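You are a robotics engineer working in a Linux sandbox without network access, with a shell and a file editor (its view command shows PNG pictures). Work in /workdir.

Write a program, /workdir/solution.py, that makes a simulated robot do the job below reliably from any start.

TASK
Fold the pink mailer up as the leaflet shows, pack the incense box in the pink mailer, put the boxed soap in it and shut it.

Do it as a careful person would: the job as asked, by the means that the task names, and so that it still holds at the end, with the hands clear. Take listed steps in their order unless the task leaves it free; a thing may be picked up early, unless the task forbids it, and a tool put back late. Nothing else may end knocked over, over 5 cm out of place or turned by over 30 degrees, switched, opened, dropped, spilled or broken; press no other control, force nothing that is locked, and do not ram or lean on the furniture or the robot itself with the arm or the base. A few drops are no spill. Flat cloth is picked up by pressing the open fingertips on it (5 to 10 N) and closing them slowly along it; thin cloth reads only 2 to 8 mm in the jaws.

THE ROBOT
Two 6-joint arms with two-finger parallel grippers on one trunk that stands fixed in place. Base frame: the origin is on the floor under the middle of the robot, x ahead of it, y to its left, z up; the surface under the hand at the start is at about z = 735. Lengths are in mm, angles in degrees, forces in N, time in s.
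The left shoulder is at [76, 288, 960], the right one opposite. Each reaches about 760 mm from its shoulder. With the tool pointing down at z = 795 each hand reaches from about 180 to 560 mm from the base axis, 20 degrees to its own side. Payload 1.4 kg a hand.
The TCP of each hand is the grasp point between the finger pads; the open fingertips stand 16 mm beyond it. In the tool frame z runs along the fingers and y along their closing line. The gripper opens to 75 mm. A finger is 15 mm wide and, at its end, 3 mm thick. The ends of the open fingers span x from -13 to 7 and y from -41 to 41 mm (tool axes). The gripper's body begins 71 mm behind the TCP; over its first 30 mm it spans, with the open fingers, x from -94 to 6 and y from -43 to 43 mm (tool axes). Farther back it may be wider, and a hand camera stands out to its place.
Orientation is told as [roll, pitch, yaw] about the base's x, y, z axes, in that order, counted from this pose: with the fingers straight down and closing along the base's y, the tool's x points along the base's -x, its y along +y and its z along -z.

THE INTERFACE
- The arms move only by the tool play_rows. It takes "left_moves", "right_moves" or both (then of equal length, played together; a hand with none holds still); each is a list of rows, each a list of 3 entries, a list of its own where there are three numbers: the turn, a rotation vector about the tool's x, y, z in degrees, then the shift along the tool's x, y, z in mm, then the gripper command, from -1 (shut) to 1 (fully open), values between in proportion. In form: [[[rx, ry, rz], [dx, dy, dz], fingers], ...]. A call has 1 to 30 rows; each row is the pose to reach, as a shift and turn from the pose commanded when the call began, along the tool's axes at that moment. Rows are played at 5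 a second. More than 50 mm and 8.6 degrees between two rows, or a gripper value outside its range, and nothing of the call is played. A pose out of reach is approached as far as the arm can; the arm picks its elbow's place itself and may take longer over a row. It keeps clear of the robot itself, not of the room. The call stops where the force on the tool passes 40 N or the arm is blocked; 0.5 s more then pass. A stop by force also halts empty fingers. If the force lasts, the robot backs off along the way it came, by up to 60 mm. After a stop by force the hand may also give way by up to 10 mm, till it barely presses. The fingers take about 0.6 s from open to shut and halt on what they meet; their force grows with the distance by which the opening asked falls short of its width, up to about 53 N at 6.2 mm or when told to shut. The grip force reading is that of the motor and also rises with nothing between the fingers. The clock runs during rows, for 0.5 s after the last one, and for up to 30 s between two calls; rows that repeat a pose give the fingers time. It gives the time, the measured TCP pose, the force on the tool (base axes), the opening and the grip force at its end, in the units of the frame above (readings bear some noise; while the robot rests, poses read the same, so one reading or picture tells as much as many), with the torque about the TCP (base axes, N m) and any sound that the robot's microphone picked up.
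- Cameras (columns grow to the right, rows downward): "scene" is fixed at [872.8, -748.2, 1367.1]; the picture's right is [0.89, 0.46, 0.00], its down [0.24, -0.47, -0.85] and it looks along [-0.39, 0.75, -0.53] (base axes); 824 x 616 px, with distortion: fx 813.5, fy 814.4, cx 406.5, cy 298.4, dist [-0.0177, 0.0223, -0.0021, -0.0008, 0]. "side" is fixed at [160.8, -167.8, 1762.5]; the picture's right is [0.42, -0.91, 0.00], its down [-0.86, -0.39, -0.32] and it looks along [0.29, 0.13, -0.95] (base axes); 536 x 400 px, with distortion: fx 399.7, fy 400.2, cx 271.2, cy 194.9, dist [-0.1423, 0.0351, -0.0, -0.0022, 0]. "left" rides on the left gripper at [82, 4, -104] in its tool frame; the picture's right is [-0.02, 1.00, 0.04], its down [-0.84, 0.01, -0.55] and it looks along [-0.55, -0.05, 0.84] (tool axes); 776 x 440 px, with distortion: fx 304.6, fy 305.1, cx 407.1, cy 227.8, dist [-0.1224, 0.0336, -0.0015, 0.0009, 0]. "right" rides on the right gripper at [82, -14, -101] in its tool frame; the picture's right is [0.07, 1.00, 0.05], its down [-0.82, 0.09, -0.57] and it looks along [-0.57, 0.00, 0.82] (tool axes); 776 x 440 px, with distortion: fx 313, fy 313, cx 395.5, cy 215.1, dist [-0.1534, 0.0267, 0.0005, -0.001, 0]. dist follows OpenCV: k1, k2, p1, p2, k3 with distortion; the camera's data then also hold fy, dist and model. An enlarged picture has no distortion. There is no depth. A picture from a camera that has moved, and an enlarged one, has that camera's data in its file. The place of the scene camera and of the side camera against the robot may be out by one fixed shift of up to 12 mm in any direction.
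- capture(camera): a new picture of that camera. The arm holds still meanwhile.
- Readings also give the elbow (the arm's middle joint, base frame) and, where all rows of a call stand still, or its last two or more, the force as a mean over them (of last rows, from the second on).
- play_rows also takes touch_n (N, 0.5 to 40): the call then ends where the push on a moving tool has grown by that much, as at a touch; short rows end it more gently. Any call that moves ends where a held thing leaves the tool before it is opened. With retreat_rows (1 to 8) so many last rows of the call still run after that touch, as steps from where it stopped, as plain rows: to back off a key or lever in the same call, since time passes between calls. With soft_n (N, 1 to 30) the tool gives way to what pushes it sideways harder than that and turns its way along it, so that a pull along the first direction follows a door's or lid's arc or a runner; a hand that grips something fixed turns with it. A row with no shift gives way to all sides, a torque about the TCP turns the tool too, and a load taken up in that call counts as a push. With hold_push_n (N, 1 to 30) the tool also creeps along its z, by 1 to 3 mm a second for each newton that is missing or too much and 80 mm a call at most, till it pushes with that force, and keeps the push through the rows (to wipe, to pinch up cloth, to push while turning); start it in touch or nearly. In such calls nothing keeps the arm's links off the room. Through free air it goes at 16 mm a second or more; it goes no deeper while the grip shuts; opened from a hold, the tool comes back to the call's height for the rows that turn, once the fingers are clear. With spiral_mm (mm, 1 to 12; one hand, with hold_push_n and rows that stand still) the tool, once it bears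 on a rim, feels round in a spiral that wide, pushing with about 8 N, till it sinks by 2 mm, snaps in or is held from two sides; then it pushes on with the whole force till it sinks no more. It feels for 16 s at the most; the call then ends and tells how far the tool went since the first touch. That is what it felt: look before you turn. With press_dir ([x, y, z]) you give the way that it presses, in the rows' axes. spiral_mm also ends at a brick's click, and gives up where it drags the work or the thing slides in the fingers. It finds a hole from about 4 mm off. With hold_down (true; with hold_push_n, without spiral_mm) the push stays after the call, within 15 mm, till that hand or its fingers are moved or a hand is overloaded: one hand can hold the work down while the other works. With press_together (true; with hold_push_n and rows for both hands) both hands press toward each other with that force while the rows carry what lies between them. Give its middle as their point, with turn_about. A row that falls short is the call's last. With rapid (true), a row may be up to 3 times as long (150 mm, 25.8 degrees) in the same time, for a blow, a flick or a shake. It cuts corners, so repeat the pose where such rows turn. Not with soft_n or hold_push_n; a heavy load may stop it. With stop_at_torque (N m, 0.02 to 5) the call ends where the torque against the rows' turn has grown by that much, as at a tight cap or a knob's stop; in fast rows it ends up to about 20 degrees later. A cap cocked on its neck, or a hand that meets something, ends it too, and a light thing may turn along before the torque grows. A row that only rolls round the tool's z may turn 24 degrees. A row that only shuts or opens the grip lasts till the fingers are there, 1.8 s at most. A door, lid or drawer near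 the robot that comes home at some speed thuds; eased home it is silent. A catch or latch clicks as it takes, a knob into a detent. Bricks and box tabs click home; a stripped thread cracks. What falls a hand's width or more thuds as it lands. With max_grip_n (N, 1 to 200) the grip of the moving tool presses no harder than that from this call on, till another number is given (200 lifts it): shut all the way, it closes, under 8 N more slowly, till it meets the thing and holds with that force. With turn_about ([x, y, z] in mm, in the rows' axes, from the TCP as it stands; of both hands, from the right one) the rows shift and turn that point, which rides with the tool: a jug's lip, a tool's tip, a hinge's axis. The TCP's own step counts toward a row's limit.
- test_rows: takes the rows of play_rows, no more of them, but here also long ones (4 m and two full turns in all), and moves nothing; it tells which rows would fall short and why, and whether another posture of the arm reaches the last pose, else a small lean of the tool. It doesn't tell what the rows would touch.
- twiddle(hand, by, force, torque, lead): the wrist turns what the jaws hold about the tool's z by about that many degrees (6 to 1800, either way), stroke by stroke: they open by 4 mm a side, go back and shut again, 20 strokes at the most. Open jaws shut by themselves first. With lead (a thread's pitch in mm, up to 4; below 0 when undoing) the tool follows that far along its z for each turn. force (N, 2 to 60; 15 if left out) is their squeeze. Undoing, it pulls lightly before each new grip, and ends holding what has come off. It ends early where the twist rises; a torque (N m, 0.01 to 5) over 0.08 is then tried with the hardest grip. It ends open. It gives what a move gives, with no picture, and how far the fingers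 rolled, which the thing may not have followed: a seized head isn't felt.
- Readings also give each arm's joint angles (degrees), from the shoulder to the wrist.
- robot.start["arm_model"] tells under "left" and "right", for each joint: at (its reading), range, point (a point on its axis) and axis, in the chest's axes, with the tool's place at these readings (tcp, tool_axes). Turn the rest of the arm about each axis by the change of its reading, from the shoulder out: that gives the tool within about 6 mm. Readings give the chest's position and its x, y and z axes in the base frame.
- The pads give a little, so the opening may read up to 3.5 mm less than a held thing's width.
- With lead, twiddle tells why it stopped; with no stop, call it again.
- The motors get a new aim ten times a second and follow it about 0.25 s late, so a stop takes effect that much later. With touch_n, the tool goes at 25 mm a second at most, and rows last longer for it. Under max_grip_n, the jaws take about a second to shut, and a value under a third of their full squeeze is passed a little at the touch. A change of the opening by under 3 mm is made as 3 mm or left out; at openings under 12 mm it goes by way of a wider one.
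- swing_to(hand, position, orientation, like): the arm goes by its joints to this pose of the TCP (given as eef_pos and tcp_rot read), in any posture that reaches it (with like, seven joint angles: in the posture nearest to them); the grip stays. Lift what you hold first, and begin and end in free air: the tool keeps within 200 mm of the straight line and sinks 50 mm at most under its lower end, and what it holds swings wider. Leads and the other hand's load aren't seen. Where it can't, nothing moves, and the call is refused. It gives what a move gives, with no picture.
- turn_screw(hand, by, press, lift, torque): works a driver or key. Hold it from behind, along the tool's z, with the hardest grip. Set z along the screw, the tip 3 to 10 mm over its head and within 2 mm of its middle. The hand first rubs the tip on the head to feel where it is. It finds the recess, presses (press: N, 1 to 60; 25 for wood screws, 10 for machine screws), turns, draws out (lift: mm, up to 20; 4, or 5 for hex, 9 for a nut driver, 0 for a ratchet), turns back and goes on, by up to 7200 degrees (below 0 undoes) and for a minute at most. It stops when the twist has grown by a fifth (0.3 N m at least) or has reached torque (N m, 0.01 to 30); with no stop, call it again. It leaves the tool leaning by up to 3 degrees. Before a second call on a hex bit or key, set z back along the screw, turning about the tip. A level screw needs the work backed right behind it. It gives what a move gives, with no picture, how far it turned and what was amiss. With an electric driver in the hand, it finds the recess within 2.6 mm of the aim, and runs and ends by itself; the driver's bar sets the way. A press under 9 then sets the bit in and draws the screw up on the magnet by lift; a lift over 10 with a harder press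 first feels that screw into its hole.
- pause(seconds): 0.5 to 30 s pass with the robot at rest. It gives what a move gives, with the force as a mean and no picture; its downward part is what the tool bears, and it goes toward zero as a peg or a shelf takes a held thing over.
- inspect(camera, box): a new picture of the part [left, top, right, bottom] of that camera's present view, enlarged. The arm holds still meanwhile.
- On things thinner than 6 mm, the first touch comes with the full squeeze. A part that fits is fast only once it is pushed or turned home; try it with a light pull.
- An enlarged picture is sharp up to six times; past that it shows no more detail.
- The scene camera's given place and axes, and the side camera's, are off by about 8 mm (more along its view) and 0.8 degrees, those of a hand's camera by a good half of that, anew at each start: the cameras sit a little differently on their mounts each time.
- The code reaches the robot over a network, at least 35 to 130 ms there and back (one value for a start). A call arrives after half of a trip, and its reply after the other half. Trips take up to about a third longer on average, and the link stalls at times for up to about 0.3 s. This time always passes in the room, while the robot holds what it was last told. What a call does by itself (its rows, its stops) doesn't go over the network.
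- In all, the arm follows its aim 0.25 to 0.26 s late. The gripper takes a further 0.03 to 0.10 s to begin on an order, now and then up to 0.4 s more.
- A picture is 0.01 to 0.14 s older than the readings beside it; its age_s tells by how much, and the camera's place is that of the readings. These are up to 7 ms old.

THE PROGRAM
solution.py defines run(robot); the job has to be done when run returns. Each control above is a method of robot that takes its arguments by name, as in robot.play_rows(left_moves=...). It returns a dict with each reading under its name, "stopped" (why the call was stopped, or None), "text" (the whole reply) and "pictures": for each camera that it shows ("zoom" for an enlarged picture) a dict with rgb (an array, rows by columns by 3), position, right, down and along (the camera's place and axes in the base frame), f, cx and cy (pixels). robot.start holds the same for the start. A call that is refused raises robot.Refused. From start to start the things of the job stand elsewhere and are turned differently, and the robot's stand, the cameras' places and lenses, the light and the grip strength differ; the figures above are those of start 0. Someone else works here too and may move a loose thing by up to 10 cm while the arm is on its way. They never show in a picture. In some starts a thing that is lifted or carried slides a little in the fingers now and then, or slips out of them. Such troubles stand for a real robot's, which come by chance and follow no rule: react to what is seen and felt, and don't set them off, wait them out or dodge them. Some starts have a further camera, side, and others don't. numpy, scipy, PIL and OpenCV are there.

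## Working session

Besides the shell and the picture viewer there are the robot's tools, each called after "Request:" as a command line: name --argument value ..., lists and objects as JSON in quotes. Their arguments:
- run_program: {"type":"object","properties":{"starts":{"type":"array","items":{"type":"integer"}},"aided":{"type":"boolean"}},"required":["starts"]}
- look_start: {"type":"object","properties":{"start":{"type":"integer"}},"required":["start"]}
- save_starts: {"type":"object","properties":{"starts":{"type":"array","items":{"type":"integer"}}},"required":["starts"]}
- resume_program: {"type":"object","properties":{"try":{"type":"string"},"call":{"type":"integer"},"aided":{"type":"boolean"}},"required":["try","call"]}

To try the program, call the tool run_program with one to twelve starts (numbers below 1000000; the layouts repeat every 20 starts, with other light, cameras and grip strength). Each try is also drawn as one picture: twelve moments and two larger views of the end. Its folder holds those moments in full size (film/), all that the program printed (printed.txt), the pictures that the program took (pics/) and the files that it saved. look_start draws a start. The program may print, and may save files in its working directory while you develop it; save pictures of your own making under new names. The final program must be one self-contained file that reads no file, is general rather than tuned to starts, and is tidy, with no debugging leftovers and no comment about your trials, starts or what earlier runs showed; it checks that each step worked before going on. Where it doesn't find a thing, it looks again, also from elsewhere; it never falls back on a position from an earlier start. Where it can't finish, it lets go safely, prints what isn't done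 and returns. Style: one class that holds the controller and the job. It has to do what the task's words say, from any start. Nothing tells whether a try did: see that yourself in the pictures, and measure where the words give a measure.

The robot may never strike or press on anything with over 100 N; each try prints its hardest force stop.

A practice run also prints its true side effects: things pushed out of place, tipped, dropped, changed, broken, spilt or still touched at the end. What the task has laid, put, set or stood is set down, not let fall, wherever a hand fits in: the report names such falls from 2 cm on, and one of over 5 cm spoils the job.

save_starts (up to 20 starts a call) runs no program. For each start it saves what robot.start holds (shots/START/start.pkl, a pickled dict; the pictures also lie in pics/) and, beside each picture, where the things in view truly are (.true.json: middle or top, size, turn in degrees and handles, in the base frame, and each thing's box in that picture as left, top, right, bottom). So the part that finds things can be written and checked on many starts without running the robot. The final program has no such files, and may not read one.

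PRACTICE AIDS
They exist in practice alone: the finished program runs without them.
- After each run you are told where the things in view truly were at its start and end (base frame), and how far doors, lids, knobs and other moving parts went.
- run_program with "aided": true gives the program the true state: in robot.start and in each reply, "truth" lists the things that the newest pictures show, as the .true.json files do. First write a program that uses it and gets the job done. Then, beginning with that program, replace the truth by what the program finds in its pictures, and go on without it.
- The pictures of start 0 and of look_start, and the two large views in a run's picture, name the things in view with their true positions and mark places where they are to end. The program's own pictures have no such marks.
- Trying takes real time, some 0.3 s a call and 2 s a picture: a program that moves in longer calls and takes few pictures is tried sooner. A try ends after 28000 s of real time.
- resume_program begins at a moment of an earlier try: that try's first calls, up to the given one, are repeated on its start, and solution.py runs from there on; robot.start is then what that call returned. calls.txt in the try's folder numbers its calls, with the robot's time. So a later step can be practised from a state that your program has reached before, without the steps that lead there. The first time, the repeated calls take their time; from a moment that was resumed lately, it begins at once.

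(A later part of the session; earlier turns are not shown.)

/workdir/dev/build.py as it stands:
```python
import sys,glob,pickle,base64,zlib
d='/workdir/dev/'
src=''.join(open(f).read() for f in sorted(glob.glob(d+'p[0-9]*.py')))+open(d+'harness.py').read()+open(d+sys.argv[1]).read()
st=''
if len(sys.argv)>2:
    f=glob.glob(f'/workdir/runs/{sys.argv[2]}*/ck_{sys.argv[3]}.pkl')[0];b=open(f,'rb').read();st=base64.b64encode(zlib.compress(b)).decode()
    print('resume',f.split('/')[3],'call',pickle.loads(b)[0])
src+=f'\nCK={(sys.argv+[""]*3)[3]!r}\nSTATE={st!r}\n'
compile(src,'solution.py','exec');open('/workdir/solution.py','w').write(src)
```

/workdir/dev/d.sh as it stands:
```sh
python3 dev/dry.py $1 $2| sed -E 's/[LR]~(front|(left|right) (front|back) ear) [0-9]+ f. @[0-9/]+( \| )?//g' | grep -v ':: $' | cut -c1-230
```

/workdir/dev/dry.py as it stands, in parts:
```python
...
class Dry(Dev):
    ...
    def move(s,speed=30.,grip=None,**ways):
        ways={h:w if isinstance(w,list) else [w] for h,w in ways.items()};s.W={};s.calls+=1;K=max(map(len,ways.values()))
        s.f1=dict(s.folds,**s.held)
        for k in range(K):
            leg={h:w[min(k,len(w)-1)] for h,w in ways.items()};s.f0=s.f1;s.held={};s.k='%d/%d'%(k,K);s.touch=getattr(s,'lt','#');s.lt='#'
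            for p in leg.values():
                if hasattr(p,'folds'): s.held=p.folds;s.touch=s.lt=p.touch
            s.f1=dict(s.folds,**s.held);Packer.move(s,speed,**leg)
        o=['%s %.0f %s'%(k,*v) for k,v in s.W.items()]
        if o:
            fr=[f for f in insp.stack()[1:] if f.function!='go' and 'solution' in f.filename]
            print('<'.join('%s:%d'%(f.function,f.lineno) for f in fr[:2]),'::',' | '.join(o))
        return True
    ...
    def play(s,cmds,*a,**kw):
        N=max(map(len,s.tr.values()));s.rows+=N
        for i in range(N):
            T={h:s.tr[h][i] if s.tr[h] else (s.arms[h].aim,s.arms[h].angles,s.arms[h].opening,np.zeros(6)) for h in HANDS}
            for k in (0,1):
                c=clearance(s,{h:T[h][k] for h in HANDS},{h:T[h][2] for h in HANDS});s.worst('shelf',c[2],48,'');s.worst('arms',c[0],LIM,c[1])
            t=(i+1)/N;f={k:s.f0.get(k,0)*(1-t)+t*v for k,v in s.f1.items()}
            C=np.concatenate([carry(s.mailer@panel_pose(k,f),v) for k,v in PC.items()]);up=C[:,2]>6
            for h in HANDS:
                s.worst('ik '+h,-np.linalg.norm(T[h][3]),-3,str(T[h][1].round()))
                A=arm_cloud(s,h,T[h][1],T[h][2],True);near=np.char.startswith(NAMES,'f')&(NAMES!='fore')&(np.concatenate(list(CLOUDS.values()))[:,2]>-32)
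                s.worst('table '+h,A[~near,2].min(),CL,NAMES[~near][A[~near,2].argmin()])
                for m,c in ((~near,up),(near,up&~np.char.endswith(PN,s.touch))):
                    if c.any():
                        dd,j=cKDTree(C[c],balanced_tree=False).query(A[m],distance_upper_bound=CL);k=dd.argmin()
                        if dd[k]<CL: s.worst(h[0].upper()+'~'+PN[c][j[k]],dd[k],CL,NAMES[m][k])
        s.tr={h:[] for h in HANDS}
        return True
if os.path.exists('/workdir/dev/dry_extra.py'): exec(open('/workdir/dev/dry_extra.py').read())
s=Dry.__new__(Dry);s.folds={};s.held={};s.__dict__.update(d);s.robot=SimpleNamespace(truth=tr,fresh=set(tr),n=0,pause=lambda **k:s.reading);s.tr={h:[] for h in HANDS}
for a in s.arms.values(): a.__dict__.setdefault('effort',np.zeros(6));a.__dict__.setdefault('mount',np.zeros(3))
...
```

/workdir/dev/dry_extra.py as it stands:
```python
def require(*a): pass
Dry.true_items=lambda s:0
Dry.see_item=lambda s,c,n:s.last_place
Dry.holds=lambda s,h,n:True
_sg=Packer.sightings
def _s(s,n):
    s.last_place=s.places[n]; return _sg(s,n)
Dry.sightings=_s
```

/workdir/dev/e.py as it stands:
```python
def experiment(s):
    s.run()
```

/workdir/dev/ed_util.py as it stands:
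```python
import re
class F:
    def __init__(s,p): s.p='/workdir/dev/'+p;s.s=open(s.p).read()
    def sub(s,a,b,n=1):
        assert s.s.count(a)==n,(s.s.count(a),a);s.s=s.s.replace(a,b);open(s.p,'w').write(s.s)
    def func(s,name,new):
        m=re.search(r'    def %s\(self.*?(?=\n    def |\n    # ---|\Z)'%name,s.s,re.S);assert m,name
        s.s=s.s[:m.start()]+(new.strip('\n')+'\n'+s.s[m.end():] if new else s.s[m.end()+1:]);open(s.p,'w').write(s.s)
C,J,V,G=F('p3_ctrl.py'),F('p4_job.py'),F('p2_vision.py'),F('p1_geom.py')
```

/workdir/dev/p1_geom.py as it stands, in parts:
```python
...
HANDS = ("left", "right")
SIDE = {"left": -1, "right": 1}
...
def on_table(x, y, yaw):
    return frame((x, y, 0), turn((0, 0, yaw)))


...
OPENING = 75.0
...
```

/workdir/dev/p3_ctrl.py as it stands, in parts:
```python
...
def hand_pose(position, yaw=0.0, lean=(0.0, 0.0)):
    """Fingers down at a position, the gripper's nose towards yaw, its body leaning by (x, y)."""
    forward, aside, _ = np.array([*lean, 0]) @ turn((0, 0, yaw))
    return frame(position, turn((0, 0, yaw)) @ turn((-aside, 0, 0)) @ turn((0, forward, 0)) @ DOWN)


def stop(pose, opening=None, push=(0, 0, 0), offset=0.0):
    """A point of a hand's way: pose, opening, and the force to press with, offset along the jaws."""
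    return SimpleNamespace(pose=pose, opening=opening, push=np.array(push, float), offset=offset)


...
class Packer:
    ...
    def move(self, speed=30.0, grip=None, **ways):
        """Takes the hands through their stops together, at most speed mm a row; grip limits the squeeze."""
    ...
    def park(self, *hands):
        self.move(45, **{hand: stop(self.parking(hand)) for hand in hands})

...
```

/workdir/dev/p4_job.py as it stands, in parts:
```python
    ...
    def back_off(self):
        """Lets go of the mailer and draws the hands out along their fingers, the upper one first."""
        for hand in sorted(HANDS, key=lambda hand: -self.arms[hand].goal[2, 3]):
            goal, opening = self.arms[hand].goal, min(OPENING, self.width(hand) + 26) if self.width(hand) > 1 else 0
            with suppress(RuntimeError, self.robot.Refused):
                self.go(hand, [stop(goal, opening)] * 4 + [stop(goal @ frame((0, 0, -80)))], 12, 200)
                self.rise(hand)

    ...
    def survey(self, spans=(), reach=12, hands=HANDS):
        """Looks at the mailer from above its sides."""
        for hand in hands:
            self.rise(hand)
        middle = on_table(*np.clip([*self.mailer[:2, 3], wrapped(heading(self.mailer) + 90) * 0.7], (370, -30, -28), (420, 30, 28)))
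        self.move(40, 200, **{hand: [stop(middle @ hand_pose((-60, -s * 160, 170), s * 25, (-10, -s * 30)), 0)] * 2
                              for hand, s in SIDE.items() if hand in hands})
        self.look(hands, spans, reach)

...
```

```bash
cd /workdir && cat >> dev/dry_extra.py <<'EOF'
Dry.clicks=property(lambda s:2,lambda s,v:None)
EOF
time sh dev/d.sh 22 4 | sed -n '/lock_side/,$p'
```

```text
lock_side:1257<fold_right_side:1288 :: R~right inner 1 f- @0/1 | R~right top 1 f- @0/1
fold_left_side:1293<experiment:1643 :: R~right outer 0 f- @4/5 | 
leave_side:1277<fold_left_side:1295 :: R~right outer 0 f- @0/4 | 
rise:818<stand_by:829 :: R~right outer 0 f- @0/2 | 
stand_by:830<leave_side:1278 :: R~right outer 0 f- @0/1 | 
rise:818<survey:866 :: R~right outer 0 f- @0/2 | 
survey:868<fold_left_side:1296 :: R~right outer 0 f- @0/2 | 
rise:818<stand_by:829 :: R~right outer 0 f- @0/2 | 
stand_by:830<fold_left_side:1297 :: R~right outer 0 f- @0/1 | 
approach:823<lift_side:1237 :: R~right outer 0 f- @0/1 | 
approach:824<lift_side:1237 :: R~right outer 0 f- @0/1 | 
approach:825<lift_side:1237 :: R~right outer 0 f- @0/1 | 
lift_side:1238<fold_left_side:1298 :: R~right outer 0 f+ @0/1
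lift_side:1240<fold_left_side:1298 :: R~right outer 0 f+ @0/1
lift_side:1241<fold_left_side:1298 :: R~right outer 1 f- @0/1 | R~right inner 1 f+ @0/1 | 
lift_side:1244<fold_left_side:1298 :: R~right outer 1 f- @0/1 | 
lift_side:1244<fold_left_side:1298 :: R~right outer 1 f- @0/1 | 
lift_side:1244<fold_left_side:1298 :: R~right outer 1 f- @0/1 | 
lift_side:1244<fold_left_side:1298 :: R~right outer 1 f- @0/1 | 
lock_side:1253<fold_left_side:1299 :: R~right outer 1 f- @0/1 | 
lock_side:1253<fold_left_side:1299 :: R~right outer 1 f- @0/1 | 
lock_side:1257<fold_left_side:1299 :: L~left inner 1 f+ @0/1 | L~left top 1 f+ @0/1 | R~right outer 1 f- @0/1 | 
lock_side:1257<fold_left_side:1299 :: R~right outer 1 f- @0/1 | 
lock_side:1257<fold_left_side:1299 :: R~right outer 1 f- @0/1 | 
lock_side:1257<fold_left_side:1299 :: R~right outer 1 f- @0/1 | 
lock_side:1261<fold_left_side:1299 :: R~right outer 1 f- @0/1 | 
lock_side:1264<fold_left_side:1299 :: R~right outer 1 f- @0/12 | 
lock_side:1267<fold_left_side:1299 :: R~right outer 1 f- @0/6 | 
lock_side:1271<fold_left_side:1299 :: R~right outer 1 f- @0/2 | 
leave_side:1277<fold_left_side:1301 :: R~right outer 1 f- @0/4 | 
rise:818<stand_by:829 :: R~right outer 1 f- @0/2 | 
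stand_by:830<leave_side:1278 :: R~right outer 1 f- @0/1 | 
slide_mailer:1027<place_mailer:1314 :: L~left inner 1 f- @0/8 | L~left top 2 f- @2/8 | 
slide_mailer:1027<place_mailer:1314 :: R~tuck 0 wrist @0/8 | R~lid 0 wrist @1/8 | R~right wing 0 cam @2/8 | 
approach:823<take_front:993 :: shelf 41  @0/1
fold_tuck:1412<shut_lid:1472 :: ik right -14 [  9.  46.  39.  85.  38. -93.] @0/4
fold_tuck:1414<shut_lid:1472 :: ik right -6 [ 15.  52.  38.  85.  39. -92.] @0/6 | L~back 2 f- @0/6 | R~tuck 1 f- @5/6
fold_tuck:1416<shut_lid:1472 :: L~back 2 f- @0/3 | R~tuck 1 f- @0/3
fold_tuck:1419<shut_lid:1472 :: L~back 2 f- @0/4
tuck_in:1451<shut_lid:1474 :: R~tuck 2 f+ @1/3 | L~lid 2 f- @2/3
tuck_in:1453<shut_lid:1474 :: L~lid 1 f- @0/3 | R~tuck 2 f+ @0/3
tuck_in:1456<shut_lid:1474 :: L~lid 1 f- @0/1 | L~back 2 f+ @0/1
tuck_in:1456<shut_lid:1474 :: L~lid 1 f- @0/1
tuck_in:1460<shut_lid:1474 :: L~lid 1 f- @0/1
tuck_in:1460<shut_lid:1474 :: L~lid 1 f- @0/1
tuck_in:1460<shut_lid:1474 :: L~lid 1 f- @0/1
tuck_in:1463<shut_lid:1474 :: L~lid 1 f- @0/1 | L~back 1 f+ @0/1
tuck_in:1464<shut_lid:1474 :: L~lid 1 f- @0/2 | L~back 1 f+ @1/2
shut_lid:1475<experiment:1645 :: L~lid 1 f- @1/3 | L~back 1 f+ @0/3
rise:818<shut_lid:1478 :: L~lid 1 f- @0/2 | L~back 1 f+ @0/2Traceback (most recent call last):
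  File "/workdir/dev/dry.py", line 68, in <module>
    experiment(s);print('dry: rows',s.rows,'calls',s.calls)
    ~~~~~~~~~~^^^
  File "/workdir/solution.py", line 1645, in experiment
    s.shut_lid();s.back_off()
                 ~~~~~~~~~~^^
  File "/workdir/solution.py", line 845, in back_off
    with suppress(RuntimeError, self.robot.Refused):
                                ^^^^^^^^^^^^^^^^^^
AttributeError: 'types.SimpleNamespace' object has no attribute 'Refused'

real	0m26.432s
user	0m26.600s
sys	0m0.040s
```

```bash
cd /workdir && sed -i 's/for f in fr\[:2\]/for f in fr[:4 if any(k in s.W for k in ("shelf","arms")) else 2]/; s/pause=lambda \*\*k:s.reading)/pause=lambda **k:s.reading,Refused=OSError)/' dev/dry.py && sed -i "s/s.worst('shelf',c\[2\],48,'')/s.worst('shelf',c[2],48,'row %d of %d %s'%(i,N,np.r_[s.mailer[:2,3],heading(s.mailer)]))/" dev/dry.py && sh dev/d.sh 22 4 | grep "shelf\|arms\|dry"; cat dev/shapes.py
```

```text
approach:823<take_front:993<place_mailer:1313<fold_wing:1389 :: shelf 41 row 3 of 9 [ 415.   -0. -130.] @0/1
dry: rows 2437 calls 397
from scipy.spatial import ConvexHull,cKDTree
def _box(x,y,z): return np.array([[a,b,c] for a in x for b in y for c in z],float)
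def _cyl(a,b,r):
    a=np.array(a,float);b=np.array(b,float);d=(b-a)/np.linalg.norm(b-a);u=np.cross(d,[.3,.5,.81]);u/=np.linalg.norm(u);v=np.cross(d,u)
    return np.array([e+r*(u*np.cos(t)+v*np.sin(t)) for e in(a,b) for t in np.arange(10)*np.pi/5])
SECT=[(0,-6.5,2.3),(-29,-32,7),(-54,-55,18),(-69,-94,24),(-84,-94,24)]
def finger_hulls(s): return [np.r_[_box((a[1],6.3),(0,s*a[2]),(a[0],)),_box((b[1],6.3),(0,s*b[2]),(b[0],))] for a,b in zip(SECT,SECT[1:])]
BODY=[_box((-94,6),(-43,43),(-85,-104)),_cyl((-44,0,-104),(-44,0,-205),30),_box((-95,-73),(-15,15),(-104,-125))]
def cloud(hulls,gap=6):
    P=[]
    for h in hulls:
        for tri in h[ConvexHull(h).simplices]:
            n=int(max(np.linalg.norm(tri-np.roll(tri,1,0),axis=1))/gap)+1
            P+=[(i*tri[0]+j*tri[1]+(n-i-j)*tri[2])/n for i in range(n+1) for j in range(n+1-i)]
    P=np.array(P);_,k=np.unique(np.round(P/gap*1.3),axis=0,return_index=True);return P[k]
CAM=[_box((-15,80),(-4,4),(-130,-140)),_box((74,102),(-14,14),(-120,-150))]
WRIST=[_cyl((36,0,0),(97,0,0),30),_box((-30,90),(-20,20),(25,48)),_cyl((0,-36,74),(0,36,74),33)]
FORE=[_box((20,225),(-20,20),(0,50))]
PARTS={'f+':finger_hulls(1),'f-':finger_hulls(-1),'body':BODY,'cam':CAM,'wrist':WRIST,'fore':FORE}
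CLOUDS={k:cloud(v,12 if k=='fore' else 7) for k,v in PARTS.items()}
def part_poses(s,h,q,w,true=False):
    T,d,p=chain(s.arms[h].model,q);tip=T@FINGER_END
    c=p[5]+d[5]*((p[4]-p[5])@d[5]);x=(p[4]-c)/np.linalg.norm(p[4]-c);z=p[3]-c;z-=x*(z@x);z/=np.linalg.norm(z)
    f=(p[3]-p[2])/np.linalg.norm(p[3]-p[2]);y=np.cross(z,x)
    P={'f+':tip@frame((0,w/2,0)),'f-':tip@frame((0,-w/2,0)),'body':tip,'cam':tip,'wrist':frame(c,np.array([x,y,z]).T),'fore':frame(p[2],np.array([f,y,np.cross(f,y)]).T)}
    G=s.true_chain(h,q)[0]@inverse(tip) if true else frame((0,0,225))
    return {k:G@v for k,v in P.items()}
NAMES=np.concatenate([[k]*len(v) for k,v in CLOUDS.items()])
def arm_cloud(s,h,q,w,true=False): return np.concatenate([carry(P,CLOUDS[k]) for k,P in part_poses(s,h,q,w,true).items()])
def clearance(s,qs,ws):
    A,B=[arm_cloud(s,h,qs[h],ws[h]) for h in HANDS]
    d,i=cKDTree(B,balanced_tree=False).query(A,distance_upper_bound=45);k=d.argmin()
    sh=min(np.hypot(np.maximum(C[:,0]-150,0),np.maximum(abs(C[:,2]-130)-30,0)).min() for C in (A,B))
    return (d[k],NAMES[k]+'/'+NAMES[i[k]],sh) if d[k]<45 else (45,'',sh)
```

```bash
cd /workdir && python3 - <<'EOF'
exec(open('dev/ed_util.py').read())
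J.sub('(370, -30, -28), (420, 30, 28)','(370, -30, -22), (420, 30, 22)')
EOF
python3 dev/build.py ed.py 065_start22 front; sh dev/d.sh 22 4 | grep "shelf\|arms\|dry"
cat > dev/ed.py <<'EOF'
def experiment(s):
    s.anchor=lambda:0
    s.park(*HANDS)
    s.move(45, 200, **{hand: stop(hand_pose((330, -k * 170, 200), k * 20, (0, -k * 20)), OPENING) for hand, k in SIDE.items()})
    for x in (330,400,480):
      for yaw in (-179,-130,-90,-50,17):
        s.mailer=on_table(x,0,yaw);s.survey();s.back_off();s.survey();s.park(*HANDS)
EOF
python3 dev/build.py ed.py 065_start22 aside; sh dev/d.sh 22 4 | head -30
```

```text
resume 065_start22 call 181
dry: rows 2430 calls 397
resume 065_start22 call 89
dry: rows 822 calls 167
```

```bash
cd /workdir && python3 dev/build.py e.py
```

```text
(no output)
```

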